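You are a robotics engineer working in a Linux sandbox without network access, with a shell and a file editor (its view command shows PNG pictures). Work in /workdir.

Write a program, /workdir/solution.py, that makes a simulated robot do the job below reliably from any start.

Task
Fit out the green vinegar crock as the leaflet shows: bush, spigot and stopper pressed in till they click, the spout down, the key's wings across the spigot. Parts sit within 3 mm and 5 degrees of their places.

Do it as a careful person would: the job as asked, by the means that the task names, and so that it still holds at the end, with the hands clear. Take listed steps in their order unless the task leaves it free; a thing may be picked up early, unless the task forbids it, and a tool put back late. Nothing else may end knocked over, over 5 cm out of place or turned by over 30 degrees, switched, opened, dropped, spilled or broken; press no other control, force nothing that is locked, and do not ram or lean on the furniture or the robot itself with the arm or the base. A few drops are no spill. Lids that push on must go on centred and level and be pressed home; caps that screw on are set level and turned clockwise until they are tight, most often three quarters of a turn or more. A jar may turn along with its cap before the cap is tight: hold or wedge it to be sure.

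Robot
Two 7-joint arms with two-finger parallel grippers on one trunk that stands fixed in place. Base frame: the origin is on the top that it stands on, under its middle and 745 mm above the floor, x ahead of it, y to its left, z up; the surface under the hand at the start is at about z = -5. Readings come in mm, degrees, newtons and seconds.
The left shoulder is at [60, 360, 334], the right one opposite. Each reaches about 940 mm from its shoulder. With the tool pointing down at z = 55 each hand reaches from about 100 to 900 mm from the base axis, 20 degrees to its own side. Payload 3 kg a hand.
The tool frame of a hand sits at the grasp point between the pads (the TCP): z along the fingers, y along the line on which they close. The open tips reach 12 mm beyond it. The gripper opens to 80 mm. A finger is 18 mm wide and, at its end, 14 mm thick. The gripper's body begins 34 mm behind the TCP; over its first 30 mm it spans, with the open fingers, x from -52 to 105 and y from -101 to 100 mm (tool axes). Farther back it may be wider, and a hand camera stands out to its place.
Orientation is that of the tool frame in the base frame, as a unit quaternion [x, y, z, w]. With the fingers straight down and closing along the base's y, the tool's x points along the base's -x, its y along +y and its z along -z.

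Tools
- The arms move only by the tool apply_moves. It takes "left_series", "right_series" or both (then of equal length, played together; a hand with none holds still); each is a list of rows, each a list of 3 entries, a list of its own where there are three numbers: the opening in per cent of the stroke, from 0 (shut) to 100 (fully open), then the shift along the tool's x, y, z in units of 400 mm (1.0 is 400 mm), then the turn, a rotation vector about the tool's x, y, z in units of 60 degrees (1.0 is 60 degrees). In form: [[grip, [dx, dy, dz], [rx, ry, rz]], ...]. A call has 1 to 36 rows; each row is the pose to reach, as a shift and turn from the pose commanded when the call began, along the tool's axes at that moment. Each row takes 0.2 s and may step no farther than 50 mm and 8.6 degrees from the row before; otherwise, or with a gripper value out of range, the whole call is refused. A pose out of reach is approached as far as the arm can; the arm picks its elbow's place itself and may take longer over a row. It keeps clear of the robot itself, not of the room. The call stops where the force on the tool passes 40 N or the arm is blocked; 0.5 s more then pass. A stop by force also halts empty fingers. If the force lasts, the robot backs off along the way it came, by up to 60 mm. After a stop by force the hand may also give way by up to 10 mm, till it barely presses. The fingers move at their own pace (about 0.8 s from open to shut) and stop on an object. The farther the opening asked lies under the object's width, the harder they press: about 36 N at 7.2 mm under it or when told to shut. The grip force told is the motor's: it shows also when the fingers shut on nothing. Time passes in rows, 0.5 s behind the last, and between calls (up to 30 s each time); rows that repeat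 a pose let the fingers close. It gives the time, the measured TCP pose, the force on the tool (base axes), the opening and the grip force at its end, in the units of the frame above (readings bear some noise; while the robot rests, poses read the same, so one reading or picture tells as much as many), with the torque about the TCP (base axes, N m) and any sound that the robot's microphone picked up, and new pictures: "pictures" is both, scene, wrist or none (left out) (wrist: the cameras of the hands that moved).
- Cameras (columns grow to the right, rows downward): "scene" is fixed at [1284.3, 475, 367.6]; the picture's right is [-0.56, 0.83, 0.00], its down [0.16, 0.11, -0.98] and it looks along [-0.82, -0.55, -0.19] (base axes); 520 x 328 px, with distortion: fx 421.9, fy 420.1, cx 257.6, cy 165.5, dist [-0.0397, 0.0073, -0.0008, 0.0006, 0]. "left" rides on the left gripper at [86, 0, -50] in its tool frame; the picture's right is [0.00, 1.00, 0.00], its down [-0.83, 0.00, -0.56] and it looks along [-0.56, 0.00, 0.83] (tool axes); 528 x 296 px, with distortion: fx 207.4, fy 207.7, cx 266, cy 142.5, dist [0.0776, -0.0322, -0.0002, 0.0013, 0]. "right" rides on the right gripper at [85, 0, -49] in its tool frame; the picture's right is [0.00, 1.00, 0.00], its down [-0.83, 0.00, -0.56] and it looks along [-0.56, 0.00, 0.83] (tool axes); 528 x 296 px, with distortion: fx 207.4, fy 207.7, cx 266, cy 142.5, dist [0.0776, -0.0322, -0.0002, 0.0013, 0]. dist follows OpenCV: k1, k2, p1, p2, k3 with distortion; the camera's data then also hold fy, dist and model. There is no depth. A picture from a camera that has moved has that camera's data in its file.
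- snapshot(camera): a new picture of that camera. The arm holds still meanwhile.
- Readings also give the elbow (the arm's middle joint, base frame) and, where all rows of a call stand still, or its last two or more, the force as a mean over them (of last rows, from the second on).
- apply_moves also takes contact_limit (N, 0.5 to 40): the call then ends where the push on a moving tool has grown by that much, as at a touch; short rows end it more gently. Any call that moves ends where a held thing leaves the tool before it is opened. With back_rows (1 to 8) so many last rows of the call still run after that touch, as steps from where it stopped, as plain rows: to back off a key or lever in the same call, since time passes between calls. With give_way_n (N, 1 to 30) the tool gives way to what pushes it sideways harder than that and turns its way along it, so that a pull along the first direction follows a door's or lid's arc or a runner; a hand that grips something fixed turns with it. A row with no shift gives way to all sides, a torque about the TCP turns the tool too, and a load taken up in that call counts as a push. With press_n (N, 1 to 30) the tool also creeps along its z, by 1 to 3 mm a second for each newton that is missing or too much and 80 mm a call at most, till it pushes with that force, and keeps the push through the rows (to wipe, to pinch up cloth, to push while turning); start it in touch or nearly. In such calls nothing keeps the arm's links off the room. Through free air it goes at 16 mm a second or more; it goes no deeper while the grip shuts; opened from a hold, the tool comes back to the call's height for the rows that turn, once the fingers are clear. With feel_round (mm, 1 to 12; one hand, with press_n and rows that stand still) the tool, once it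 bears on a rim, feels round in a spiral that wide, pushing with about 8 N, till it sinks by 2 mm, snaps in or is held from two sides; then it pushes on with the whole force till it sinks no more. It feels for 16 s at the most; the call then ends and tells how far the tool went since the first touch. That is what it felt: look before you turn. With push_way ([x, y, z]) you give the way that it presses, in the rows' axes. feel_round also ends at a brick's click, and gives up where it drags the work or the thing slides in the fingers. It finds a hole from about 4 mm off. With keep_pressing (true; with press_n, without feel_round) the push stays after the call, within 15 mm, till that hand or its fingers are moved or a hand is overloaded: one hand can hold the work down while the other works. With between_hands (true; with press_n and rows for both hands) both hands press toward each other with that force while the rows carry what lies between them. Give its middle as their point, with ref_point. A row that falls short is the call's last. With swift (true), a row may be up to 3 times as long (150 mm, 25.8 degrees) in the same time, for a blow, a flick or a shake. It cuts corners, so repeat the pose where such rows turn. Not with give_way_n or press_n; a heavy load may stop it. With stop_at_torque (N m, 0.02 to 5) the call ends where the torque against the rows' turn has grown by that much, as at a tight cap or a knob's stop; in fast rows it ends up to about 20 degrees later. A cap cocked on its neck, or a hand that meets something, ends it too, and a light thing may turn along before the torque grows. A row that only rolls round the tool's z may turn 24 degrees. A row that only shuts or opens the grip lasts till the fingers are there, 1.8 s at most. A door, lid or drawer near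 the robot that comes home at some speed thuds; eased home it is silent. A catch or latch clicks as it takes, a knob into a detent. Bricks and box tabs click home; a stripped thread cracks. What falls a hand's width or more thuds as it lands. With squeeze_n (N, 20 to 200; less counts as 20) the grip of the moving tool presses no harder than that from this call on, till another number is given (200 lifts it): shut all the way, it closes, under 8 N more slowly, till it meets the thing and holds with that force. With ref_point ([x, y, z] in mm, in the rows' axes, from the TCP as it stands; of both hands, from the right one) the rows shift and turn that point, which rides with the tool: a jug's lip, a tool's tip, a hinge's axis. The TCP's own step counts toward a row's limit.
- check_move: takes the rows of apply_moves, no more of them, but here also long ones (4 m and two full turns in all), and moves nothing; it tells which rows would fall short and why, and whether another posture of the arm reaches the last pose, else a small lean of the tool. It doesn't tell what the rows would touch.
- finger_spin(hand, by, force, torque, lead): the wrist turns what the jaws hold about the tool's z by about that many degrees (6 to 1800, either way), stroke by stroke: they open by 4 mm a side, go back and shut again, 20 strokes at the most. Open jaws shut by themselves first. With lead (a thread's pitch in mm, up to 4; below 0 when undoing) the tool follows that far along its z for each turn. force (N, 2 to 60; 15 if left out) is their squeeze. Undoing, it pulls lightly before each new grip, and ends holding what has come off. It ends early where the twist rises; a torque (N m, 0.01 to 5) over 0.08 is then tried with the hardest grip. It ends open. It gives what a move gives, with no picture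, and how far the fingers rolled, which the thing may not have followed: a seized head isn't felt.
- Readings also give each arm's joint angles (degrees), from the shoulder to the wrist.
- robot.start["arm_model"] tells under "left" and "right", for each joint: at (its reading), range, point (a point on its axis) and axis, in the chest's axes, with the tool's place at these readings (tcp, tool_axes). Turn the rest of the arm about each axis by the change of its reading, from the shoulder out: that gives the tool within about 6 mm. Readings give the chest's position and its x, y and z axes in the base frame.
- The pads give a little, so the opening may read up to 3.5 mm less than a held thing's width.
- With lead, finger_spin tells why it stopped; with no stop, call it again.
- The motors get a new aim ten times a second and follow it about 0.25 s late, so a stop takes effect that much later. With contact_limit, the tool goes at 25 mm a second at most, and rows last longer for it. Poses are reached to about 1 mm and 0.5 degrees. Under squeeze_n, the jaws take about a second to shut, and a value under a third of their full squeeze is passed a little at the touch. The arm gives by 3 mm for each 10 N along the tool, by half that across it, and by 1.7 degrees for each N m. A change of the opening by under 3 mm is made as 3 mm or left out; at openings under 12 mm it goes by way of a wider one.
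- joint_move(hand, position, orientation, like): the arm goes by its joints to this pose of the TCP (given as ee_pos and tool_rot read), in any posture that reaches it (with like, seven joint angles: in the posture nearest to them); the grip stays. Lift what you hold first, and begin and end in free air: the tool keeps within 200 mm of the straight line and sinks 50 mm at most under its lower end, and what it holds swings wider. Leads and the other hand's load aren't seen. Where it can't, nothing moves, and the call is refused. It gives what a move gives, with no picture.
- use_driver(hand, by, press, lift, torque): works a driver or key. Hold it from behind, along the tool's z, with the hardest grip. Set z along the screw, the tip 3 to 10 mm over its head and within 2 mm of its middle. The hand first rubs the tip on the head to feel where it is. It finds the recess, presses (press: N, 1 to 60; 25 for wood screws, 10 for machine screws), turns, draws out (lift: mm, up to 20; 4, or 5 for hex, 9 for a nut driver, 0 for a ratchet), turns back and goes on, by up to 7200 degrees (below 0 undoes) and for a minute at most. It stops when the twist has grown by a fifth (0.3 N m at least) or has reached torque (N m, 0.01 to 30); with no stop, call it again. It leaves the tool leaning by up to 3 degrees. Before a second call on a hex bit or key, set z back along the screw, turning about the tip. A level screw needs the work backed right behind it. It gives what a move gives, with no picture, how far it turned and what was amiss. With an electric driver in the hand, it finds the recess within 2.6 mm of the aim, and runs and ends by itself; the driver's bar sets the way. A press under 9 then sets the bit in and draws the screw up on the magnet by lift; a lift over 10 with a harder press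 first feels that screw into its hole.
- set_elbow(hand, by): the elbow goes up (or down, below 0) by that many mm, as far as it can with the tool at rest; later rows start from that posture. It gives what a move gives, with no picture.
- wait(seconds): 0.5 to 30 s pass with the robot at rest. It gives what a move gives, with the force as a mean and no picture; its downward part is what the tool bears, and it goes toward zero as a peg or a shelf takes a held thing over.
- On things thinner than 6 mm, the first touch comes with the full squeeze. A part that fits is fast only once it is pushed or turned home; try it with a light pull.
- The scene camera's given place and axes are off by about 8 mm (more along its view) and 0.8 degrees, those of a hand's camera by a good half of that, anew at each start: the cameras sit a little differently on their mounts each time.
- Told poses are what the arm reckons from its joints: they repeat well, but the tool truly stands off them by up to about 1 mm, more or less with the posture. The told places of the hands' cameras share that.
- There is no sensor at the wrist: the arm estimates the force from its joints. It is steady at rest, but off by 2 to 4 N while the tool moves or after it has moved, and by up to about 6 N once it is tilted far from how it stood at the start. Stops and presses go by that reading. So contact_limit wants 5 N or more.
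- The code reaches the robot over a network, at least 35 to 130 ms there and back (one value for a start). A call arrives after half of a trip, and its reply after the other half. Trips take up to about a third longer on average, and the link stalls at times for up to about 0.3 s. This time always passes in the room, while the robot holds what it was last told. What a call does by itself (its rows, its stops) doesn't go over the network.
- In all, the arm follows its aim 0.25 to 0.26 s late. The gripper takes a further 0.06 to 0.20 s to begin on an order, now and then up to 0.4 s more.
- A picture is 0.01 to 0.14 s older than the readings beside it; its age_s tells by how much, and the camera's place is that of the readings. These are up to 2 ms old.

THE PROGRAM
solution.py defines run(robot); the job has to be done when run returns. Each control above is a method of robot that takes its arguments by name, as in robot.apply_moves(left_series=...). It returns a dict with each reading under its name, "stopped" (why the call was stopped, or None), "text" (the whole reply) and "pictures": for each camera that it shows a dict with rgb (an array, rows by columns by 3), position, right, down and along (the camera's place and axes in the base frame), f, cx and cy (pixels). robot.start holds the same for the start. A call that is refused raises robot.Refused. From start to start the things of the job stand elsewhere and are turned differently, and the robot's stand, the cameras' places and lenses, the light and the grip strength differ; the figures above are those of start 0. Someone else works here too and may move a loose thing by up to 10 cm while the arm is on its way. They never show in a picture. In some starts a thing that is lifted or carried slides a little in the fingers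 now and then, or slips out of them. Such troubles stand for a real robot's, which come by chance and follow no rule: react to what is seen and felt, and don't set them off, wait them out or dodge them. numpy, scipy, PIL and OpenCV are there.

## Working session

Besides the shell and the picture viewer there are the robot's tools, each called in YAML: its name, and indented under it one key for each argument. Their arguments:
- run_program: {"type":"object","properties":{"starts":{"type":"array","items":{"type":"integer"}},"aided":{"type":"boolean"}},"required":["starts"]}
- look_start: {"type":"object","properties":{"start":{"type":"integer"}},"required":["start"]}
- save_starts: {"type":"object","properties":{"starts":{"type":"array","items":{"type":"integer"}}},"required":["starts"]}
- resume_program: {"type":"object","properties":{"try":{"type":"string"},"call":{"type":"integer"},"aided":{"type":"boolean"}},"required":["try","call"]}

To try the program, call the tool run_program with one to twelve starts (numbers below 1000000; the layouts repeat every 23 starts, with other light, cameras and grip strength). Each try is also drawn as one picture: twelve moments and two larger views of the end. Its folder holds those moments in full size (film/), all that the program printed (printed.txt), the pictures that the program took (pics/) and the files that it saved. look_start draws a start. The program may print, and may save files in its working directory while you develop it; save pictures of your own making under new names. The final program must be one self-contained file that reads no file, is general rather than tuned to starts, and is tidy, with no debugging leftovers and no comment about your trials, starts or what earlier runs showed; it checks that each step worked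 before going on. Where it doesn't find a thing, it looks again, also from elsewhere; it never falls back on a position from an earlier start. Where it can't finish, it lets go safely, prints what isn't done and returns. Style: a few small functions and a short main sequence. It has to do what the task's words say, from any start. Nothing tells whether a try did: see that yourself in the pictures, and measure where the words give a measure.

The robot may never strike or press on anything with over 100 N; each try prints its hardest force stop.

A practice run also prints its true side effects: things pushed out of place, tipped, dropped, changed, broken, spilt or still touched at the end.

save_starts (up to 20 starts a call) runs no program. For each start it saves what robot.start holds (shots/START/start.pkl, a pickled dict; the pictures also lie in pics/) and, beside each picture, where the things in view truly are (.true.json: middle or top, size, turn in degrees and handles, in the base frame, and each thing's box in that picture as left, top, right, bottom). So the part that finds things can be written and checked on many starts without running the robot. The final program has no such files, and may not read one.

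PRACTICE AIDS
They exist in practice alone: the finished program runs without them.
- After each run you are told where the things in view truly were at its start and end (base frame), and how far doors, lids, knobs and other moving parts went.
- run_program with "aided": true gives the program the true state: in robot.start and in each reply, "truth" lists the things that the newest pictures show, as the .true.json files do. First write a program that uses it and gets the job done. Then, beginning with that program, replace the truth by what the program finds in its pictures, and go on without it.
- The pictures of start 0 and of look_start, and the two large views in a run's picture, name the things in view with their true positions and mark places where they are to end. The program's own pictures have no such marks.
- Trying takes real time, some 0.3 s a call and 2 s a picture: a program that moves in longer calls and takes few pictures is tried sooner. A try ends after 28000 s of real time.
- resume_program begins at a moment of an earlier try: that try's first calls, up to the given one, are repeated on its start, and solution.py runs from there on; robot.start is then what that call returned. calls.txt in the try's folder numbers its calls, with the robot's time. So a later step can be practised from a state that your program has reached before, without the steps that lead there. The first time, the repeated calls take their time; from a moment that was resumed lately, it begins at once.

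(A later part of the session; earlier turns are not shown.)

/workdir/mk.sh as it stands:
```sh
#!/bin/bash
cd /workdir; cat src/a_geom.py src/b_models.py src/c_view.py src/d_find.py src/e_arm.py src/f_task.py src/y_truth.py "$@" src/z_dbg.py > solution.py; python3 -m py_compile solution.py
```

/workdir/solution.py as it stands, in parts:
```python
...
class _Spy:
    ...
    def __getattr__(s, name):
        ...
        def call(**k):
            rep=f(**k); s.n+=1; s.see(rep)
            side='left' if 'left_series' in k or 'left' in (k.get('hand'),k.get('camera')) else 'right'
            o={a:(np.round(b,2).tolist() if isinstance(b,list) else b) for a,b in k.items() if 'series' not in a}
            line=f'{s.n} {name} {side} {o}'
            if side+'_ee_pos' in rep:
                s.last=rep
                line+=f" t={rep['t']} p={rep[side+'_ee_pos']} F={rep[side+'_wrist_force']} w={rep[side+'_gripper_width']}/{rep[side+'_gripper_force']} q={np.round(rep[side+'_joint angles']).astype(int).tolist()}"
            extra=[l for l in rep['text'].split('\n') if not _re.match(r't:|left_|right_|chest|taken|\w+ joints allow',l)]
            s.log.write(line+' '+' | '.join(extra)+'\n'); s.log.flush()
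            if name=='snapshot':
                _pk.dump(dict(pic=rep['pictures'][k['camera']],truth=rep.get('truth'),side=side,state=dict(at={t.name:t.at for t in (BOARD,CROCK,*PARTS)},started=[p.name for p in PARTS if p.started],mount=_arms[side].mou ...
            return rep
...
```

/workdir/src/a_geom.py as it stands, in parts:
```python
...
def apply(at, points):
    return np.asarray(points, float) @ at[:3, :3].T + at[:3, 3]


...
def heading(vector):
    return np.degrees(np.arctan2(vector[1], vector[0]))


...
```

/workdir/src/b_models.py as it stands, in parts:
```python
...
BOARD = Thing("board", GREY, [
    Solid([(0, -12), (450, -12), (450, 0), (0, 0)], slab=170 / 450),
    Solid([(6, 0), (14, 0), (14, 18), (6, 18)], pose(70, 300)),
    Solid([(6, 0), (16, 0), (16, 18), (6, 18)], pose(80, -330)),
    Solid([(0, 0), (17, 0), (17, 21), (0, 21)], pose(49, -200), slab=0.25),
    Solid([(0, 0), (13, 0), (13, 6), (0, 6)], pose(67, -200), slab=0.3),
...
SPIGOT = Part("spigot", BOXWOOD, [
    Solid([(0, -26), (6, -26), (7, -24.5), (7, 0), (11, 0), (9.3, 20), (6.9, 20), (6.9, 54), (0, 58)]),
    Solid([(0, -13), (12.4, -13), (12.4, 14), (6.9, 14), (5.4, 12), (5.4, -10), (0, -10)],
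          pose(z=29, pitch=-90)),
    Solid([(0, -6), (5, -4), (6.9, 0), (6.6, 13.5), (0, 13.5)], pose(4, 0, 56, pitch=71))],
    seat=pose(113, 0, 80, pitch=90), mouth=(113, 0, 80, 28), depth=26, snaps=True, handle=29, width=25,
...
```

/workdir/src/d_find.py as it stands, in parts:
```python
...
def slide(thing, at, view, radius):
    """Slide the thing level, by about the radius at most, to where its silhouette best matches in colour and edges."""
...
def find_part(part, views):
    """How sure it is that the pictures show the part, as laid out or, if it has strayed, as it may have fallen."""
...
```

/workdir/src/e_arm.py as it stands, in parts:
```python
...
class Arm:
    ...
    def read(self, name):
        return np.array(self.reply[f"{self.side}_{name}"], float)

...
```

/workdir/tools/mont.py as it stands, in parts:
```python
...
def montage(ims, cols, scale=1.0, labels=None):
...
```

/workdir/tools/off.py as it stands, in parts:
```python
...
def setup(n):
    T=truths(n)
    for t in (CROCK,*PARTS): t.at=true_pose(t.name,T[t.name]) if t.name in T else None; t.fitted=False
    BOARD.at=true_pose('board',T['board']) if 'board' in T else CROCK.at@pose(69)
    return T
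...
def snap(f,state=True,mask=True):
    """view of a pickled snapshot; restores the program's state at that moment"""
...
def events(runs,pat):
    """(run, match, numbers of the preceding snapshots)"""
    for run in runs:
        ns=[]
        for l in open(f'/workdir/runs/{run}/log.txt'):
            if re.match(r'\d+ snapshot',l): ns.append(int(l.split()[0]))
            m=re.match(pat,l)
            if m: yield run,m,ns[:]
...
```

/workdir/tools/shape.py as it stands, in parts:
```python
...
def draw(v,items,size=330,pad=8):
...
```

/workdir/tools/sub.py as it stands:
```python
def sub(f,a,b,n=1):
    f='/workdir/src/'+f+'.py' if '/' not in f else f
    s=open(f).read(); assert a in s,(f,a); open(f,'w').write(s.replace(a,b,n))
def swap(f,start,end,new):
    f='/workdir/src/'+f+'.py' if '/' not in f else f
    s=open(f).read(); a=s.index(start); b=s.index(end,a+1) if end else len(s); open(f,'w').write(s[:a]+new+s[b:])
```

View /workdir/runs/026_start14/film.png

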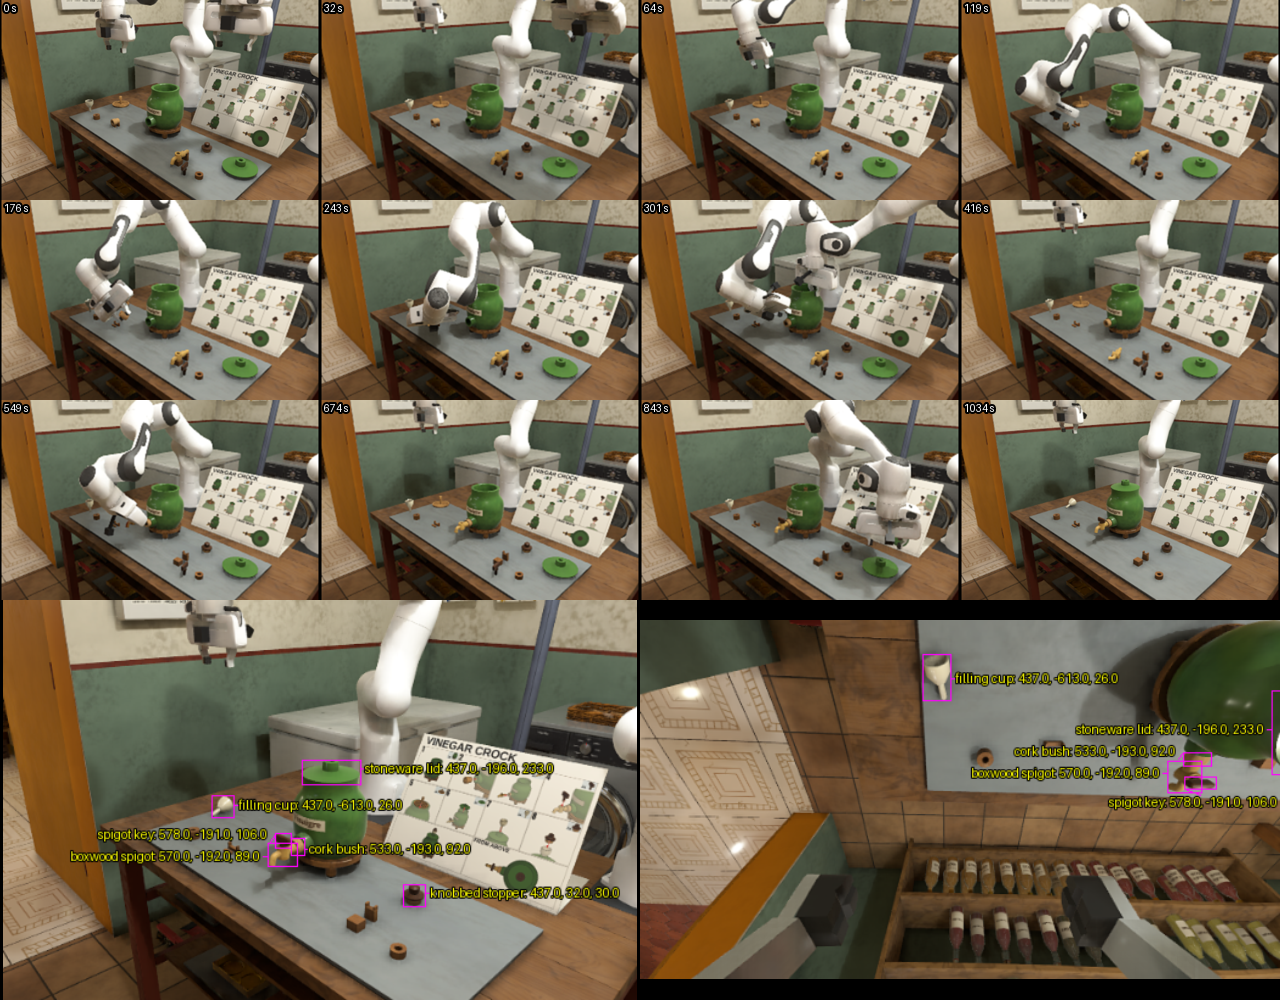

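```bash
cd /workdir && ./lg 026_start13 . 175 | sed -n '/before key/,/MOVED crock/p' | grep -v snapshot | cut -c1-150; ./lg 026_start13 'find spigot' | tr '\n' ' '; cat > /tmp/k9.py <<'E'
exec(open('/workdir/tools/off.py').read())
for n in range(23):
    T=setup(n)
    if 'leaflet' in T: t=T['leaflet']; print(n,apply(inv(BOARD.at),t['centre']).round(),t['size'],round(t['yaw']-90-heading(BOARD.at[:3,0])),end='; ')
E
python3 /tmp/k9.py
```

```text
# before key err [ 0.3 0.7 -1.3] yaw -0.3 tilt 0
307 left {contact_limit: 7} t=1012.2 p=[580.9, 1.2, 137.7] F=[1.6, 0.4, 3.6] w=38.1/36.8 q=[-7, 42, 47, 103, -34, 56, -136] stopped in row 7: TOUCH
# short 18.71
308 left {} t=1013.4 p=[581.0, 1.4, 137.5] F=[0.1, -0.9, 4.2] w=38.1/37.0 q=[-7, 42, 47, 103, -33, 56, -136] 
309 left {} t=1014.6 p=[581.1, 0.9, 137.0] F=[0.0, 0.8, 7.9] w=38.1/37.2 q=[-7, 42, 47, 103, -34, 56, -136] 
310 left {} t=1015.8 p=[581.1, 0.9, 137.0] F=[0.2, 0.6, 7.8] w=38.1/37.2 q=[-7, 42, 47, 103, -34, 56, -136] 
311 left {} t=1017.0 p=[581.2, 1.0, 136.8] F=[-1.4, 0.7, 8.0] w=38.1/36.6 q=[-7, 42, 47, 103, -34, 56, -136] 
312 left {} t=1018.2 p=[581.3, 1.1, 135.3] F=[-2.5, -0.2, 7.9] w=38.1/36.6 q=[-7, 42, 47, 103, -34, 56, -136] 
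313 left {} t=1019.5 p=[581.3, 1.1, 135.1] F=[-2.6, -0.1, 9.0] w=38.1/37.3 q=[-7, 42, 47, 103, -34, 56, -136] 
# press 10 1.8 6 [-3.3 -0.9 -0. ]
# press 10 1.8 0 [-3.3 -0.9 -0. ]
314 left {} t=1020.7 p=[581.4, 1.1, 135.3] F=[-2.4, -0.3, 7.5] w=38.1/37.4 q=[-7, 42, 47, 103, -34, 56, -136] 
315 left {} t=1022.0 p=[581.4, 1.2, 135.5] F=[-2.0, -0.8, 5.3] w=38.1/37.4 q=[-7, 42, 47, 103, -34, 56, -136] 
316 left {} t=1023.1 p=[581.3, 1.3, 135.7] F=[-1.5, -1.4, 2.8] w=38.1/37.3 q=[-7, 42, 47, 103, -34, 56, -136] 
# press 2 0.0 3 [-2.2 -2.2 0. ]
# short 16.71 
317 left {} t=1024.8 p=[581.6, 1.5, 135.6] F=[1.0, -0.1, 1.8] w=54.1/0.0 q=[-7, 42, 47, 103, -34, 56, -136] 
318 left {} t=1026.6 p=[581.2, 1.8, 197.5] F=[-0.1, -0.8, -0.7] w=54.1/0.1 q=[-10, 36, 51, 102, -29, 61, -138] 
319 left {} t=1027.8 p=[581.2, 1.8, 197.4] F=[-0.1, -0.9, -0.7] w=79.9/0.0 q=[-9, 36, 51, 102, -29, 61, -138] 
320 left {} t=1029.2 p=[581.2, 1.8, 197.4] F=[-0.2, -0.8, -0.6] w=79.9/0.0 q=[-9, 36, 51, 102, -29, 61, -138] 
321 left {} t=1031.0 p=[581.8, 1.5, 247.1] F=[0.7, 1.7, -1.3] w=79.9/0.1 q=[-11, 33, 53, 100, -26, 66, -140] 
322 left {} t=1032.0 p=[581.9, 1.4, 246.9] F=[0.7, 1.7, -1.3] w=79.9/0.2 q=[-11, 33, 53, 100, -26, 66, -140] 
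# travel left 1 30 (0, 0, 0, 0, 0, 0, 0)
323 left {} t=1039.5 p=[441.8, 576.2, 431.5] F=[2.0, -2.0, 1.8] w=79.9/0.0 q=[-46, -23, 14, 127, 6, 75, -35] 
324 left {} t=1040.5 p=[440.0, 576.0, 430.3] F=[3.0, -0.6, 0.6] w=79.9/0.1 q=[-46, -23, 14, 127, 6, 76, -35] 
325 joint_move left {hand: left, position: [440.14, 575.96, 430.0], like: [-30.43, -22.23, 0.68, 127.37, 0.26, 74.85, -29.84], orientation: [0.0, 1.0,
# cost 159.48
# plan key right 30.0 plan_grasp 4
# travel right 1 30 (0, 0, 0, 0, 0, 0, 0)
326 right {} t=1056.8 p=[582.4, 1.3, 213.0] F=[0.0, -2.4, 0.3] w=79.9/0.0 q=[6, 41, 30, 82, 1, 84, -136] 
327 right {} t=1058.0 p=[576.7, -27.8, 212.1] F=[-2.1, -2.1, 0.1] w=79.9/0.1 q=[3, 37, 31, 88, 2, 82, -138] 
329 right {} t=1059.6 p=[587.8, 30.4, 213.2] F=[-1.4, -3.9, 0.9] w=79.9/0.1 q=[10, 45, 31, 75, 0, 86, -133] 
331 right {} t=1060.7 p=[582.6, 1.6, 212.8] F=[-3.3, -1.9, 0.2] w=79.9/0.1 q=[6, 41, 31, 82, 1, 84, -135] 
# track key 0.7 0.81
# hover key err [ 0.7 -0.1 0.2] yaw -0.6 tilt 0
332 right {} t=1062.6 p=[582.9, 0.4, 173.7] F=[-1.8, -3.2, 1.8] w=61.9/0.0 q=[6, 44, 30, 83, 0, 80, -136] 
# track key 0.47 0.74
# near key err [ 0.9 -0.2 0.4] yaw -0.6 tilt 0
334 right {contact_limit: 8} t=1066.2 p=[583.2, 0.5, 138.5] F=[-1.6, -1.7, 0.4] w=61.9/0.1 q=[7, 46, 29, 84, -1, 77, -136] 
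335 right {squeeze_n: 60} t=1068.2 p=[583.2, 0.4, 138.6] F=[-1.5, -1.7, 0.5] w=37.4/36.7 q=[7, 46, 29, 84, -1, 77, -136] 
# travel left 6 30 (0, 0, 0, 0, 0, 0, 0)
336 left {} t=1076.1 p=[424.7, 78.7, 258.0] F=[-0.5, -1.1, -0.1] w=40.1/0.1 q=[17, -10, 20, 141, 4, 48, -126] 
337 left {} t=1077.1 p=[423.5, 78.2, 256.7] F=[0.3, 0.2, 0.8] w=40.1/0.0 q=[18, -10, 20, 141, 4, 48, -126] 
# rim crock err [-0.5 0.3 0.6] yaw -0.4 tilt 90 0.7 [-0.4 -0.4 0.77]
339 left {contact_limit: 8} t=1081.2 p=[423.6, 78.8, 212.2] F=[1.6, -0.4, 1.9] w=40.1/0.1 q=[17, -5, 21, 143, 2, 41, -124] 
340 left {squeeze_n: 60} t=1083.2 p=[423.6, 78.3, 212.4] F=[2.1, 0.8, 2.1] w=10.9/37.0 q=[17, -5, 21, 144, 3, 41, -125] 
341 left {} t=1084.4 p=[423.6, 78.3, 212.4] F=[1.4, 1.7, 5.0] w=10.9/36.6 q=[17, -5, 21, 144, 3, 41, -125] 
342 left {} t=1085.6 p=[423.6, 78.3, 212.4] F=[-0.2, 2.8, 10.3] w=10.9/36.7 q=[17, -5, 21, 144, 3, 41, -125] 
343 left {} t=1086.8 p=[423.7, 78.3, 212.4] F=[-1.0, 3.6, 12.9] w=10.9/37.2 q=[17, -5, 21, 144, 3, 41, -125] 
344 left {} t=1088.0 p=[423.7, 78.3, 212.4] F=[-2.9, 4.7, 16.6] w=10.9/36.7 q=[17, -5, 21, 144, 3, 41, -125] 
345 left {} t=1089.2 p=[423.7, 78.3, 212.3] F=[-1.0, 2.6, 18.8] w=10.9/37.0 q=[17, -5, 21, 144, 3, 41, -125] 
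346 left {} t=1090.5 p=[423.7, 78.3, 212.3] F=[-2.0, 3.3, 21.5] w=10.9/37.2 q=[17, -5, 21, 144, 3, 41, -125] 
347 left {} t=1091.7 p=[423.7, 78.3, 212.3] F=[-0.4, 0.8, 22.7] w=10.9/36.8 q=[17, -5, 21, 144, 2, 40, -124] 
# press 22 1.4 7 [-2.5 -0. 0. ]
348 right {} t=1092.9 p=[583.3, 0.5, 138.5] F=[-2.3, -2.0, 3.0] w=37.4/37.4 q=[7, 46, 29, 84, -1, 77, -136] 
349 right {} t=1094.1 p=[583.4, 0.6, 138.1] F=[-2.7, -2.6, 5.5] w=37.4/36.5 q=[7, 46, 29, 84, -1, 77, -136] 
350 right {} t=1095.4 p=[583.7, 0.7, 137.2] F=[-2.6, -3.8, 8.1] w=37.4/36.5 q=[7, 46, 29, 84, -1, 77, -136] 
351 right {} t=1096.6 p=[583.5, 1.1, 136.5] F=[-3.0, -3.6, 8.7] w=37.4/37.1 q=[7, 47, 29, 84, -1, 77, -136] 
352 right {} t=1097.8 p=[583.5, 1.0, 135.1] F=[-3.5, -4.3, 7.6] w=37.4/36.8 q=[7, 47, 29, 84, -1, 77, -136] 
353 right {} t=1099.0 p=[583.6, 0.7, 133.8] F=[-1.1, -2.5, 8.9] w=37.4/37.0 q=[7, 47, 29, 84, -1, 76, -136] 
354 right {} t=1100.2 p=[583.4, 1.1, 133.4] F=[-3.9, -3.7, 10.5] w=37.4/36.7 q=[7, 47, 29, 84, -1, 77, -136] 
355 right {} t=1101.4 p=[583.4, 1.1, 131.6] F=[-2.5, -3.4, 11.1] w=37.4/36.7 q=[7, 47, 29, 84, -1, 76, -136] 
356 right {} t=1102.7 p=[583.3, 0.8, 130.3] F=[-3.1, -1.0, 11.0] w=37.4/36.8 q=[7, 47, 29, 84, -1, 76, -136] 
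357 right {} t=1103.9 p=[583.6, 1.0, 129.3] F=[-4.5, -2.9, 11.6] w=37.4/37.0 q=[7, 47, 29, 84, -1, 76, -136] 
358 right {} t=1105.1 p=[583.4, 1.1, 127.8] F=[-3.5, -3.4, 10.3] w=37.4/37.3 q=[7, 47, 29, 84, -1, 76, -136] 
359 right {} t=1106.3 p=[583.5, 1.2, 126.4] F=[-4.9, -4.2, 10.9] w=37.4/36.4 q=[7, 48, 29, 84, -1, 76, -136] 
360 right {} t=1107.5 p=[583.5, 0.7, 125.0] F=[-3.6, -1.6, 11.0] w=37.4/36.5 q=[7, 48, 29, 84, -1, 76, -136] 
361 right {} t=1108.8 p=[583.6, 1.4, 123.7] F=[-3.6, -4.7, 11.1] w=37.4/36.7 q=[7, 48, 29, 84, -1, 76, -136] 
362 right {} t=1110.0 p=[583.8, 0.9, 122.5] F=[-3.4, -2.1, 10.2] w=37.4/36.5 q=[7, 48, 29, 84, -1, 76, -136] 
363 right {} t=1111.2 p=[583.6, 0.9, 121.0] F=[-3.6, -3.3, 10.6] w=37.4/36.9 q=[7, 48, 29, 84, -1, 75, -136] 
364 right {} t=1112.4 p=[583.7, 1.0, 120.7] F=[-4.0, -3.4, 13.2] w=37.4/36.8 q=[7, 48, 29, 84, -1, 75, -136] 
365 right {} t=1113.6 p=[583.7, 1.2, 120.6] F=[-5.2, -4.5, 16.2] w=37.4/36.6 q=[7, 48, 29, 84, -1, 75, -136] 
366 right {} t=1114.8 p=[583.9, 1.2, 120.3] F=[-5.7, -4.8, 17.8] w=37.4/36.7 q=[7, 48, 29, 84, -1, 75, -136] 
367 right {} t=1116.0 p=[584.0, 1.1, 120.2] F=[-4.7, -2.8, 18.8] w=37.4/36.7 q=[7, 48, 29, 84, -1, 75, -136] 
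# press 20 1.7 20 [-3.2 -1.1 -0. ]
368 right {} t=1117.2 p=[583.9, 0.9, 120.7] F=[-2.9, -1.3, 12.4] w=37.4/36.6 q=[7, 48, 29, 84, -1, 75, -136] 
369 right {} t=1118.4 p=[583.8, 0.8, 121.0] F=[-2.0, -1.4, 8.6] w=37.4/36.4 q=[7, 48, 29, 84, -2, 75, -136] 
370 right {} t=1119.7 p=[583.6, 0.5, 121.3] F=[-0.7, -1.0, 5.5] w=37.4/36.7 q=[7, 48, 29, 84, -2, 75, -136] 
371 right {} t=1120.9 p=[583.6, 0.6, 121.5] F=[-1.8, -1.7, 3.7] w=37.4/37.2 q=[7, 48, 29, 84, -2, 75, -136] 
# press 2 -1.2 4 [-0.3 -0. -0. ]
# short 0.5 
372 left {} t=1122.1 p=[423.8, 78.2, 212.1] F=[4.2, 0.3, 14.9] w=10.9/36.5 q=[17, -5, 21, 144, 3, 40, -124] 
373 left {} t=1123.3 p=[423.8, 78.2, 212.1] F=[6.8, -1.4, 7.6] w=10.9/36.7 q=[17, -5, 21, 144, 3, 40, -125] 
374 left {} t=1124.5 p=[423.8, 78.2, 212.1] F=[2.8, -1.0, 6.3] w=10.9/37.3 q=[17, -5, 21, 144, 3, 41, -125] 
375 left {} t=1125.8 p=[423.8, 78.2, 212.1] F=[3.9, -1.6, 4.2] w=10.9/37.1 q=[17, -5, 21, 144, 3, 41, -125] 
# press 0 -2.1 4 [ 1.8 -2.4 0. ]
376 right {} t=1127.8 p=[583.6, 0.8, 121.8] F=[-2.5, -2.0, -0.9] w=53.4/0.1 q=[7, 48, 29, 84, -2, 75, -136] 
377 right {} t=1129.8 p=[582.6, 0.4, 181.5] F=[-2.6, -1.7, -1.5] w=53.4/0.0 q=[6, 43, 31, 83, 0, 81, -135] 
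378 right {} t=1131.0 p=[582.6, 0.4, 181.4] F=[-2.5, -1.6, -1.4] w=79.9/0.0 q=[6, 43, 31, 83, 0, 81, -135] 
379 right {} t=1132.2 p=[577.1, -29.4, 181.9] F=[-2.5, -2.8, -0.9] w=79.9/0.1 q=[3, 39, 31, 89, 0, 79, -138] 
381 right {} t=1133.8 p=[587.7, 29.8, 181.0] F=[-0.6, -1.1, -1.5] w=79.9/0.0 q=[9, 47, 31, 77, -1, 83, -133] 
383 right {} t=1135.1 p=[583.5, 0.6, 181.5] F=[-1.6, -1.7, -0.2] w=79.9/0.1 q=[6, 43, 31, 83, 0, 81, -135] 
# seated [ 0.81 -0.24 1.2 ] [-0.23 0.1 -0.58] 0.71
# nominal key err [ 0.4 0.5 -1.2] yaw -0.4 tilt 1
# travel right 1 30 (0, 0, 0, 0, 0, 0, 0)
384 right {} t=1142.2 p=[442.2, -577.3, 429.6] F=[-0.3, -0.6, -0.9] w=79.9/0.1 q=[-26, -22, -3, 127, -1, 75, -29] 
385 right {} t=1143.2 p=[440.2, -575.8, 430.3] F=[-0.2, -2.8, -0.6] w=79.9/0.1 q=[-26, -22, -3, 127, -1, 75, -29] 
386 left {} t=1145.2 p=[424.7, 76.6, 212.4] F=[6.7, -5.6, -0.3] w=25.8/0.0 q=[17, -4, 21, 143, 3, 41, -124] 
# MOVED crock [449.0, 28.0, 117.0] -> [443.0, 46.0, 115.0] yaw 80.0->77.0 tilt 90
# find spigot 1.7 # find spigot 1.45 # find spigot 0.88 # find spigot 0.92 # find spigot 1.19 # find spigot 0.81 # find spigot 0.77 # find spigot 1.13 # find spigot 1.09 # find spigot 1.19 # find spigot 1.43 # find spigot 1.47 0 [-314.  260.  120.] [420.0, 193.0, 265.0] -3; 2 [-290.  248.  121.] [420.0, 193.0, 265.0] 2; 3 [-333.  241.  121.] [420.0, 193.0, 265.0] -6; 4 [-363.  259.  120.] [420.0, 193.0, 265.0] -4; 5 [-341.  306.  121.] [420.0, 193.0, 265.0] 10; 6 [-340.  274.  121.] [420.0, 193.0, 265.0] 3; 7 [-319.  261.  121.] [420.0, 193.0, 265.0] -3; 8 [-312.  339.  120.] [420.0, 193.0, 265.0] -1; 9 [-325.  307.  120.] [420.0, 193.0, 265.0] 6; 11 [-306.  282.  120.] [420.0, 193.0, 265.0] 1; 12 [-309.  262.  121.] [420.0, 193.0, 265.0] 0; 13 [-305.  317.  121.] [420.0, 193.0, 265.0] 5; 16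 [-308.  343.  121.] [420.0, 193.0, 265.0] 0; 19 [-372.  235.  120.] [420.0, 193.0, 265.0] -7; 20 [-337.  247.  121.] [420.0, 193.0, 265.0] 15; 21 [-369.  295.  121.] [420.0, 193.0, 265.0] -14; 
```

```bash
cd /workdir && grep -A9 '^386 ' runs/026_start13/log.txt | cut -c1-220; grep -h "w=2[5-8].[0-9]/0" runs/02[36]*/log.txt | cut -c1-110 | head -30; cat > /tmp/k10.py <<'E'
exec(open('/workdir/tools/off.py').read())
shape.note=lambda *a:None; shape.check=lambda *a,**k:None
ev=list(events(['026_start13'],r'# find spigot (.*)')); ims=[]
for k in (1,4,7,9):
    r,m,ns=ev[k]; v=snap(f'{r}:{ns[-1]}'); SPIGOT.strayed=True; s,at=find_part(SPIGOT,[v]); print(ns[-1],m.group(1),s,slide(SPIGOT,at,v,0)[0],v.eye.round(),'spigot' in v.truth)
    ims.append(np.hstack([v.lens['rgb'][:,:,::-1],draw(v,[(SPIGOT.model,at)],296,20)]))
cv2.imwrite('/workdir/v/a.png',montage(ims,2,0.8))
E
OMP_NUM_THREADS=1 python3 /tmp/k10.py
```

```text
386 apply_moves left {} t=1145.2 p=[424.7, 76.6, 212.4] F=[6.7, -5.6, -0.3] w=25.8/0.0 q=[17, -4, 21, 143, 3, 41, -124] 
# MOVED crock [449.0, 28.0, 117.0] -> [443.0, 46.0, 115.0] yaw 80.0->77.0 tilt 90
387 apply_moves left {} t=1147.0 p=[423.3, 78.9, 262.3] F=[0.4, 1.5, 0.0] w=26.9/0.2 q=[18, -10, 20, 141, 5, 50, -126] 
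388 apply_moves left {} t=1148.6 p=[423.4, 79.0, 262.1] F=[0.5, 1.6, -0.1] w=79.9/0.1 q=[18, -10, 20, 141, 5, 49, -126] 
# ===== grate
# cost 69.96
# cost 69.96
# plan grate right 0.0 plan_grasp 4
# travel left 1 30 (0, 0, 0, 0, 0, 0, 0)
389 apply_moves left {} t=1161.9 p=[439.8, 574.9, 430.8] F=[1.5, -0.4, 0.8] w=79.9/0.1 q=[-27, -23, -2, 128, -1, 74, -29] 
87 apply_moves left {} t=168.6 p=[432.5, -43.0, 208.7] F=[1.2, 0.5, -3.1] w=27.2/0.0 q=[6, 12, 41, 126, -12, 4
88 apply_moves left {} t=170.3 p=[431.1, -42.4, 257.1] F=[0.1, 1.5, -3.0] w=27.2/0.1 q=[5, 6, 43, 124, -6, 50,
147 apply_moves left {} t=277.5 p=[431.9, -43.2, 208.0] F=[2.5, -1.0, -2.5] w=27.3/0.0 q=[2, 9, 45, 134, -30, 
148 apply_moves left {} t=279.3 p=[431.1, -43.2, 257.1] F=[1.5, 0.6, -2.7] w=27.3/0.2 q=[1, 1, 48, 133, -17, 3
254 apply_moves left {} t=468.7 p=[402.6, -46.1, 207.5] F=[0.7, 1.6, -2.0] w=26.8/0.0 q=[-8, 14, 59, 129, -16,
255 apply_moves left {} t=470.5 p=[402.5, -45.9, 257.9] F=[0.2, -0.2, -3.7] w=26.8/0.0 q=[-12, 5, 63, 127, -6,
105 apply_moves left {} t=218.3 p=[466.3, 16.2, 207.2] F=[-0.4, -1.3, -1.2] w=27.2/0.1 q=[14, 8, 26, 130, -5, 
106 apply_moves left {} t=220.2 p=[465.4, 16.3, 256.3] F=[0.9, -0.9, -2.4] w=27.2/0.0 q=[13, 3, 27, 128, -1, 5
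158 apply_moves right {} t=315.7 p=[452.0, -92.3, 206.5] F=[-0.8, 0.0, -0.5] w=27.6/0.1 q=[-36, -19, 75, 155, 
159 apply_moves right {} t=317.6 p=[450.7, -92.7, 256.7] F=[-1.2, -1.1, -2.3] w=27.6/0.2 q=[-18, -23, 57, 154,
236 apply_moves right {} t=449.6 p=[452.4, -91.2, 206.2] F=[0.1, 0.3, -0.1] w=27.2/0.1 q=[-23, -9, 60, 149, -6
237 apply_moves right {} t=451.5 p=[451.4, -91.7, 255.2] F=[1.1, 0.7, -1.8] w=27.2/0.0 q=[-14, -17, 52, 147, 6
88 apply_moves left {} t=174.3 p=[446.8, -146.2, 210.1] F=[1.1, 1.7, 1.0] w=27.2/0.2 q=[18, 28, 38, 106, -21, 
89 apply_moves left {} t=176.1 p=[445.5, -145.4, 258.5] F=[-0.3, -0.6, 1.3] w=27.2/0.1 q=[17, 24, 40, 104, -17
150 apply_moves left {} t=286.4 p=[473.2, -155.5, 209.3] F=[-1.2, 0.3, 1.4] w=26.7/0.0 q=[19, 24, 32, 117, -57
151 apply_moves left {} t=288.1 p=[472.7, -154.9, 259.3] F=[-0.1, 0.1, -0.3] w=26.7/0.0 q=[15, 19, 37, 118, -4
258 apply_moves left {} t=477.5 p=[389.6, -198.7, 208.6] F=[-0.7, -0.5, 1.5] w=25.0/0.0 q=[27, 22, 33, 123, 19
259 apply_moves left {} t=479.2 p=[390.5, -199.4, 258.6] F=[-0.8, 0.6, 1.6] w=25.0/0.0 q=[25, 16, 35, 121, 20,
101 apply_moves left {} t=180.2 p=[432.5, 8.5, 204.7] F=[-0.5, 2.4, -0.5] w=27.3/0.0 q=[-4, 6, 47, 134, -7, 42
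102 apply_moves left {} t=181.9 p=[432.2, 8.9, 255.3] F=[0.3, 1.6, -2.1] w=27.3/0.1 q=[-4, -1, 48, 132, 1, 49,
89 apply_moves left {} t=183.1 p=[428.3, 117.0, 212.6] F=[-0.2, 0.2, -0.6] w=26.9/0.1 q=[-13, -11, 47, 147, 13
90 apply_moves left {} t=184.9 p=[427.2, 117.0, 262.2] F=[-0.7, -0.1, 0.2] w=26.9/0.0 q=[-10, -18, 43, 144, 16
147 apply_moves left {} t=286.2 p=[354.9, 57.4, 212.7] F=[-0.7, 0.9, 0.2] w=26.9/0.0 q=[4, -14, 43, 150, 14, 4
148 apply_moves left {} t=288.0 p=[354.8, 57.9, 262.5] F=[-0.5, 0.2, 0.2] w=26.9/0.0 q=[7, -21, 39, 147, 17, 5
241 apply_moves left {} t=456.1 p=[426.7, 117.9, 211.2] F=[0.1, 1.0, 0.8] w=26.6/0.1 q=[-19, -12, 54, 147, 15,
242 apply_moves left {} t=457.9 p=[425.9, 117.8, 261.1] F=[-1.6, 0.1, -0.2] w=26.6/0.0 q=[-16, -20, 49, 144, 1
88 apply_moves left {} t=179.8 p=[432.4, -7.4, 204.1] F=[-1.6, -0.1, 1.7] w=27.4/0.1 q=[-6, 4, 50, 141, -23, 2
89 apply_moves left {} t=181.8 p=[431.0, -7.3, 252.8] F=[-0.1, -0.3, -0.8] w=27.4/0.0 q=[-5, -5, 50, 140, -6, 
149 apply_moves left {} t=289.7 p=[431.0, -6.7, 203.6] F=[-0.5, 0.4, 1.0] w=27.4/0.0 q=[-3, 4, 47, 140, -22, 2
150 apply_moves left {} t=291.6 p=[431.1, -6.2, 254.5] F=[-0.9, 0.3, -1.0] w=27.4/0.0 q=[-2, -5, 48, 139, -6, 
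133 1.45 1.2641459 0.8094453811645508 [643. 320. 281.] True
147 1.19 0.90049064 0.4743385314941406 [ 661. -229.  261.] True
156 1.13 1.0303178 0.5289161801338196 [694. 231. 251.] True
162 1.19 1.193792 0.7065352201461792 [488. 276. 251.] True
```

View /workdir/v/a.png

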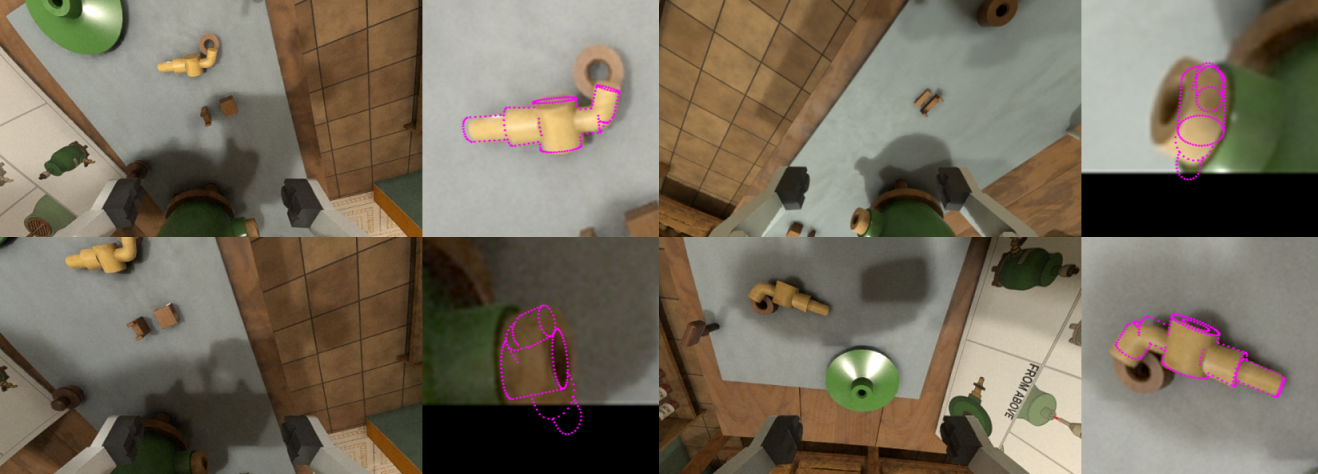

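```bash
cd /workdir && sed -n '383,390p' runs/026_start13/calls.txt | cut -c1-150; cat > /tmp/res.py <<'E'

def run(robot):
    import pickle
    r=robot.r
    def show(rep,tag):
        t=[t for t in rep.get('truth') or [] if t['name']=='stoneware crock']
        print(tag,rep.get('left_ee_pos'),rep.get('left_wrist_force'),rep.get('left_wrist_torque'),rep.get('left_gripper_width'),t and (t[0]['centre'],t[0]['yaw'],t[0]['tilt'],t[0]['foot_top_z']))
    show(r.start,'start'); show(r.snapshot(camera='left'),'snap')
    row=lambda g,z=0:[g/0.8,[0,0,z/400],[0,0,0]]
    show(r.apply_moves(left_series=[row(26.9)]*4,pictures='both'),'open')
    show(r.apply_moves(left_series=[row(26.9)]*4,pictures='both'),'wait')
    show(r.apply_moves(left_series=[row(26.9)]*8,pictures='both'),'wait')
E
./mk.sh /tmp/res.py; sed -i "s/if name=='snapshot':/if name=='snapshot' and _arms:/" solution.py
```

```text
383 1135.1 s apply_moves
384 1142.2 s apply_moves
385 1143.2 s apply_moves
386 1145.2 s apply_moves
387 1147.0 s apply_moves
388 1148.6 s apply_moves
389 1161.9 s apply_moves
390 1166.9 s apply_moves
```

resume_program:
  try: "026_start13"
  call: 385
  aided: true

```text
start 13: the program ran to its end; ended at 1149 s after 4 calls; force stops 0; side effects: crock is still touched; picture: runs/027_start13/film.png
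truly, at the start (base frame, mm): spigot key middle [710.0, 346.0, 32.0], turned 51.0 degrees; round wooden grate middle [521.0, -418.0, 36.0], turned -52.0 degrees; stoneware lid middle [503.0, 440.0, 30.0], turned 54.0 degrees; filling cup middle [307.0, -262.0, 42.0], turned 36.0 degrees; cork bush middle [539.0, -189.0, 32.0], turned 82.0 degrees; boxwood spigot middle [603.0, 216.0, 39.0], turned 82.0 degrees; knobbed stopper middle [388.0, 185.0, 28.0], turned -7.0 degrees; stoneware crock middle [450.0, 25.0, 115.0], turned 82.0 degrees; leaflet middle [252.0, 373.0, 131.0], turned 87.0 degrees; crock parts board middle [510.0, 17.0, 20.0], turned 82.0 degrees
truly, at the end (base frame, mm): spigot key middle [581.0, 4.0, 107.0], turned 80.0 degrees; round wooden grate middle [521.0, -418.0, 36.0], turned -52.0 degrees; stoneware lid middle [503.0, 439.0, 30.0], turned 54.0 degrees; filling cup middle [307.0, -263.0, 42.0], turned 36.0 degrees; cork bush middle [536.0, 12.0, 93.0], turned 79.0 degrees; boxwood spigot middle [573.0, 5.0, 90.0], turned 80.0 degrees; knobbed stopper middle [388.0, 184.0, 28.0], turned -7.0 degrees; stoneware crock middle [449.0, 28.0, 117.0], turned 80.0 degrees; crock parts board middle [509.0, 17.0, 20.0], turned 82.0 degrees; leaflet middle [252.0, 373.0, 131.0], turned 87.0 degrees
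start [423.8, 78.2, 212.2] [5.0, -3.0, 2.2] [-0.04, 0.18, 0.01] 10.9 ([450.0, 25.0, 115.0], 80.0, 90, [10.0, 220.0])
snap None None None None ([450.0, 25.0, 115.0], 80.0, 90, [10.0, 220.0])
open [424.7, 76.7, 211.9] [6.9, -5.8, 1.0] [-0.12, 0.44, 0.0] 25.8 ([449.0, 28.0, 117.0], 80.0, 89, [9.0, 225.0])
wait [424.7, 76.8, 211.9] [6.9, -5.7, 1.0] [-0.14, 0.44, 0.01] 25.8 ([449.0, 28.0, 117.0], 80.0, 89, [9.0, 225.0])
wait [424.7, 76.8, 211.9] [6.8, -5.7, 0.9] [-0.14, 0.43, 0.01] 25.8 ([449.0, 28.0, 117.0], 80.0, 89, [9.0, 225.0])
```

```bash
cd /workdir && ls runs/027_start13/pics runs/027_start13/film | head -40 | tr '\n' ' '; python3 - <<'E'
import cv2,glob,numpy as np
l=sorted(glob.glob('/workdir/runs/027_start13/pics/*left.png')); s=sorted(glob.glob('/workdir/runs/027_start13/pics/*scene.png'))
a=[cv2.resize(cv2.imread(f)[110:296,130:400],None,fx=2.2,fy=2.2) for f in (l[0],l[-1])]
cv2.imwrite('/workdir/v/a.png',np.vstack([np.hstack(a)[:,:1040],cv2.resize(cv2.imread(s[-1])[60:300],None,fx=2,fy=2)]))
E
```

```text
runs/027_start13/film: 00_0s.png 01_33s.png 02_59s.png 03_133s.png 04_195s.png 05_248s.png 06_341s.png 07_488s.png 08_663s.png 09_876s.png 10_1095s.png 11_1149s.png  runs/027_start13/pics: 429_left.json 429_left.png 430_left.json 430_left.png 430_scene.json 430_scene.png 431_left.json 431_left.png 431_scene.json 431_scene.png 432_left.json 432_left.png 432_scene.json 432_scene.png 
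```

View /workdir/v/a.png

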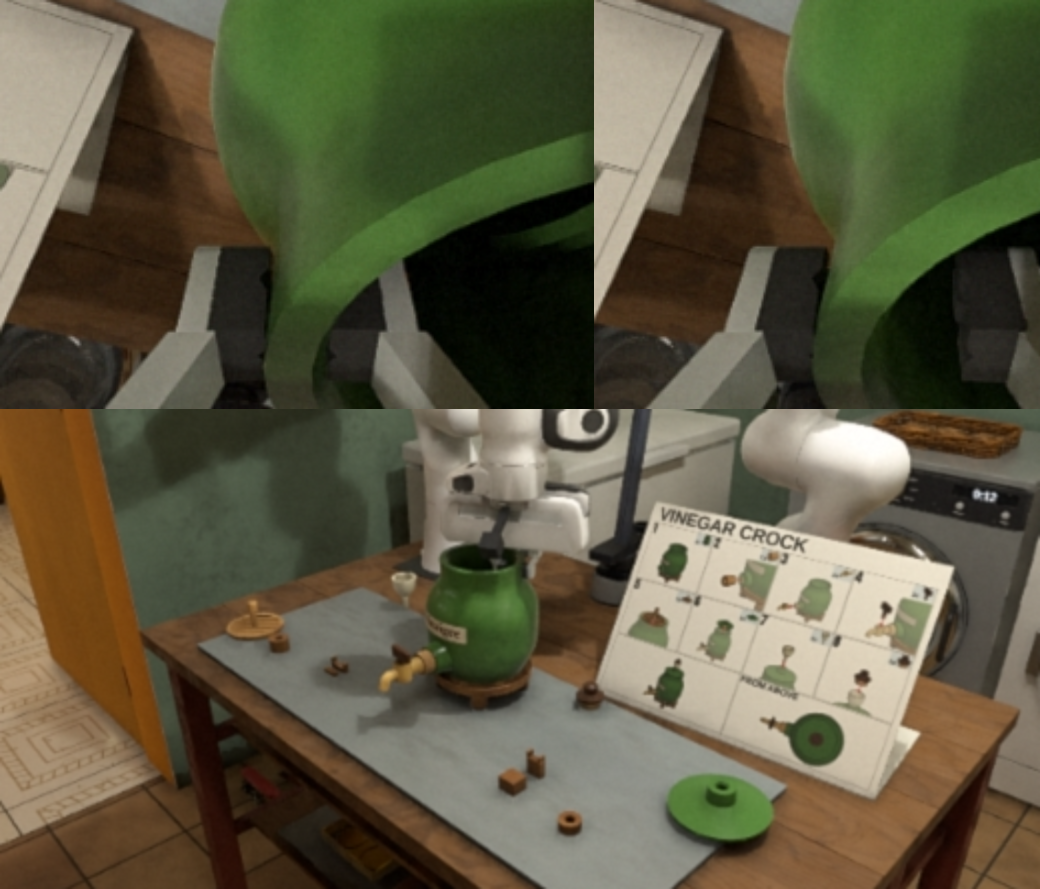

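```bash
cd /workdir && cat > /tmp/res.py <<'E'

def run(robot):
    r=robot.r
    def show(rep,tag):
        t=[t for t in rep.get('truth') or [] if t['name']=='stoneware crock']
        print(tag,rep.get('left_ee_pos'),rep.get('left_wrist_force'),rep.get('left_gripper_width'),t and (t[0]['centre'],t[0]['yaw'],t[0]['foot_top_z']))
    row=lambda g,z=0,y=0,rz=0:[g/0.8,[0,y/400,z/400],[0,0,rz/60]]
    R=Rotation.from_quat(r.start['left_tool_rot']).as_matrix(); s=float(np.sign(R[:,1]@[1,-3,0]))
    show(r.apply_moves(left_series=[row(15)]*4,pictures='wrist'),'open')
    for k in range(7): show(r.apply_moves(left_series=[row(15,z=-2),row(15,z=-4),row(15,z=-4)],pictures='wrist'),'up')
E
./mk.sh /tmp/res.py
```

```text
(no output)
```

resume_program:
  try: "026_start13"
  call: 385
  aided: true

```text
start 13: the program ran to its end; ended at 1155 s after 8 calls; force stops 0; side effects: none; picture: runs/028_start13/film.png
truly, at the start (base frame, mm): spigot key middle [710.0, 346.0, 32.0], turned 51.0 degrees; round wooden grate middle [521.0, -418.0, 36.0], turned -52.0 degrees; stoneware lid middle [503.0, 440.0, 30.0], turned 54.0 degrees; filling cup middle [307.0, -262.0, 42.0], turned 36.0 degrees; cork bush middle [539.0, -189.0, 32.0], turned 82.0 degrees; boxwood spigot middle [603.0, 216.0, 39.0], turned 82.0 degrees; knobbed stopper middle [388.0, 185.0, 28.0], turned -7.0 degrees; stoneware crock middle [450.0, 25.0, 115.0], turned 82.0 degrees; leaflet middle [252.0, 373.0, 131.0], turned 87.0 degrees; crock parts board middle [510.0, 17.0, 20.0], turned 82.0 degrees
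truly, at the end (base frame, mm): spigot key middle [578.0, 11.0, 104.0], turned 74.0 degrees; round wooden grate middle [521.0, -418.0, 36.0], turned -52.0 degrees; stoneware lid middle [503.0, 439.0, 30.0], turned 54.0 degrees; filling cup middle [307.0, -263.0, 42.0], turned 36.0 degrees; cork bush middle [534.0, 24.0, 90.0], turned 74.0 degrees; boxwood spigot middle [570.0, 13.0, 87.0], turned 74.0 degrees; knobbed stopper middle [388.0, 184.0, 28.0], turned -7.0 degrees; stoneware crock middle [449.0, 48.0, 115.0], turned 74.0 degrees; crock parts board middle [509.0, 17.0, 20.0], turned 82.0 degrees; leaflet middle [252.0, 373.0, 131.0], turned 87.0 degrees
open [424.4, 76.9, 212.1] [5.3, -5.0, 0.1] 13.9 ([450.0, 25.0, 115.0], 80.0, [10.0, 220.0])
up [423.3, 77.7, 212.3] [6.7, -6.0, -6.3] 13.9 ([450.0, 26.0, 115.0], 80.0, [10.0, 221.0])
up [421.9, 79.7, 212.3] [5.8, -2.0, -15.0] 14.3 ([448.0, 29.0, 115.0], 80.0, [10.0, 220.0])
up [422.0, 79.4, 216.5] [2.5, -3.5, -18.0] 14.6 ([447.0, 32.0, 117.0], 79.0, [8.0, 226.0])
up [422.5, 79.1, 220.9] [2.7, -1.4, -22.2] 14.6 ([446.0, 35.0, 119.0], 79.0, [6.0, 232.0])
up [422.6, 79.2, 224.0] [1.0, 0.8, -24.0] 15.0 ([446.0, 37.0, 122.0], 79.0, [8.0, 236.0])
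up [425.1, 78.1, 238.0] [-0.9, 5.0, -3.3] 15.6 ([446.0, 36.0, 120.0], 74.0, [6.0, 234.0])
up [422.6, 79.6, 238.9] [1.6, -0.5, 1.1] 15.0 ([449.0, 48.0, 115.0], 74.0, [10.0, 220.0])
```

```bash
cd /workdir && python3 - <<'E'
exec(open('/workdir/tools/sub.py').read())
swap('/tmp/res.py',"    show(r.apply_moves(left_series=[row(15)]*4",None,'''    print(R.round(2).tolist())
    show(r.apply_moves(left_series=[row(27)]*4,pictures='wrist'),'open')
    for k in (1,1,-1,-1,-1,-1,1,1): show(r.apply_moves(left_series=[row(27,rz=4*k),row(27,rz=8*k),row(27,rz=8*k)],pictures='wrist'),'turn')
    for k in range(2): show(r.apply_moves(left_series=[row(27,z=-2),row(27,z=-4),row(27,z=-4)],pictures='wrist'),'up')
''')
E
./mk.sh /tmp/res.py
```

```text
(no output)
```

resume_program:
  try: "026_start13"
  call: 385
  aided: true

```text
start 13: the program ran to its end; ended at 1157 s after 11 calls; force stops 0; side effects: none; picture: runs/029_start13/film.png
truly, at the start (base frame, mm): spigot key middle [710.0, 346.0, 32.0], turned 51.0 degrees; round wooden grate middle [521.0, -418.0, 36.0], turned -52.0 degrees; stoneware lid middle [503.0, 440.0, 30.0], turned 54.0 degrees; filling cup middle [307.0, -262.0, 42.0], turned 36.0 degrees; cork bush middle [539.0, -189.0, 32.0], turned 82.0 degrees; boxwood spigot middle [603.0, 216.0, 39.0], turned 82.0 degrees; knobbed stopper middle [388.0, 185.0, 28.0], turned -7.0 degrees; stoneware crock middle [450.0, 25.0, 115.0], turned 82.0 degrees; leaflet middle [252.0, 373.0, 131.0], turned 87.0 degrees; crock parts board middle [510.0, 17.0, 20.0], turned 82.0 degrees
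truly, at the end (base frame, mm): spigot key middle [594.0, 56.0, 104.0], turned 96.0 degrees; round wooden grate middle [521.0, -418.0, 36.0], turned -52.0 degrees; stoneware lid middle [503.0, 439.0, 30.0], turned 54.0 degrees; filling cup middle [307.0, -263.0, 42.0], turned 36.0 degrees; cork bush middle [548.0, 51.0, 90.0], turned 96.0 degrees; boxwood spigot middle [586.0, 55.0, 87.0], turned 96.0 degrees; knobbed stopper middle [388.0, 185.0, 28.0], turned -7.0 degrees; stoneware crock middle [461.0, 42.0, 115.0], turned 96.0 degrees; crock parts board middle [509.0, 17.0, 20.0], turned 82.0 degrees; leaflet middle [252.0, 373.0, 131.0], turned 87.0 degrees
[[0.94, 0.34, -0.0], [0.34, -0.94, -0.0], [-0.0, 0.0, -1.0]]
open [424.8, 76.6, 212.2] [6.7, -5.6, -0.3] 25.8 ([449.0, 28.0, 117.0], 80.0, [9.0, 225.0])
turn [423.6, 77.6, 211.9] [4.9, -6.6, 1.2] 25.8 ([441.0, 24.0, 118.0], 72.0, [8.0, 227.0])
turn [423.3, 76.6, 211.8] [5.2, -5.7, -1.6] 25.8 ([433.0, 20.0, 118.0], 64.0, [8.0, 228.0])
turn [423.4, 76.6, 212.0] [4.6, -7.1, -0.3] 25.8 ([441.0, 24.0, 117.0], 72.0, [8.0, 227.0])
turn [423.7, 77.1, 212.1] [5.3, -6.1, -1.0] 25.8 ([449.0, 28.0, 117.0], 80.0, [9.0, 225.0])
turn [424.7, 77.2, 212.2] [6.6, -4.0, 0.9] 25.8 ([456.0, 34.0, 116.0], 88.0, [9.0, 223.0])
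turn [424.5, 78.9, 212.1] [6.8, 0.6, 1.1] 26.5 ([461.0, 42.0, 115.0], 96.0, [10.0, 221.0])
turn [423.1, 79.1, 212.0] [0.5, 0.5, -1.1] 26.9 ([461.0, 42.0, 115.0], 96.0, [10.0, 220.0])
turn [423.1, 79.1, 212.0] [1.6, 1.2, 0.7] 26.9 ([461.0, 42.0, 115.0], 96.0, [10.0, 220.0])
up [423.0, 78.9, 215.8] [1.0, 0.2, -0.3] 26.9 ([461.0, 42.0, 115.0], 96.0, [10.0, 220.0])
up [422.9, 79.2, 219.3] [1.3, 1.6, -1.0] 26.9 ([461.0, 42.0, 115.0], 96.0, [10.0, 220.0])
```

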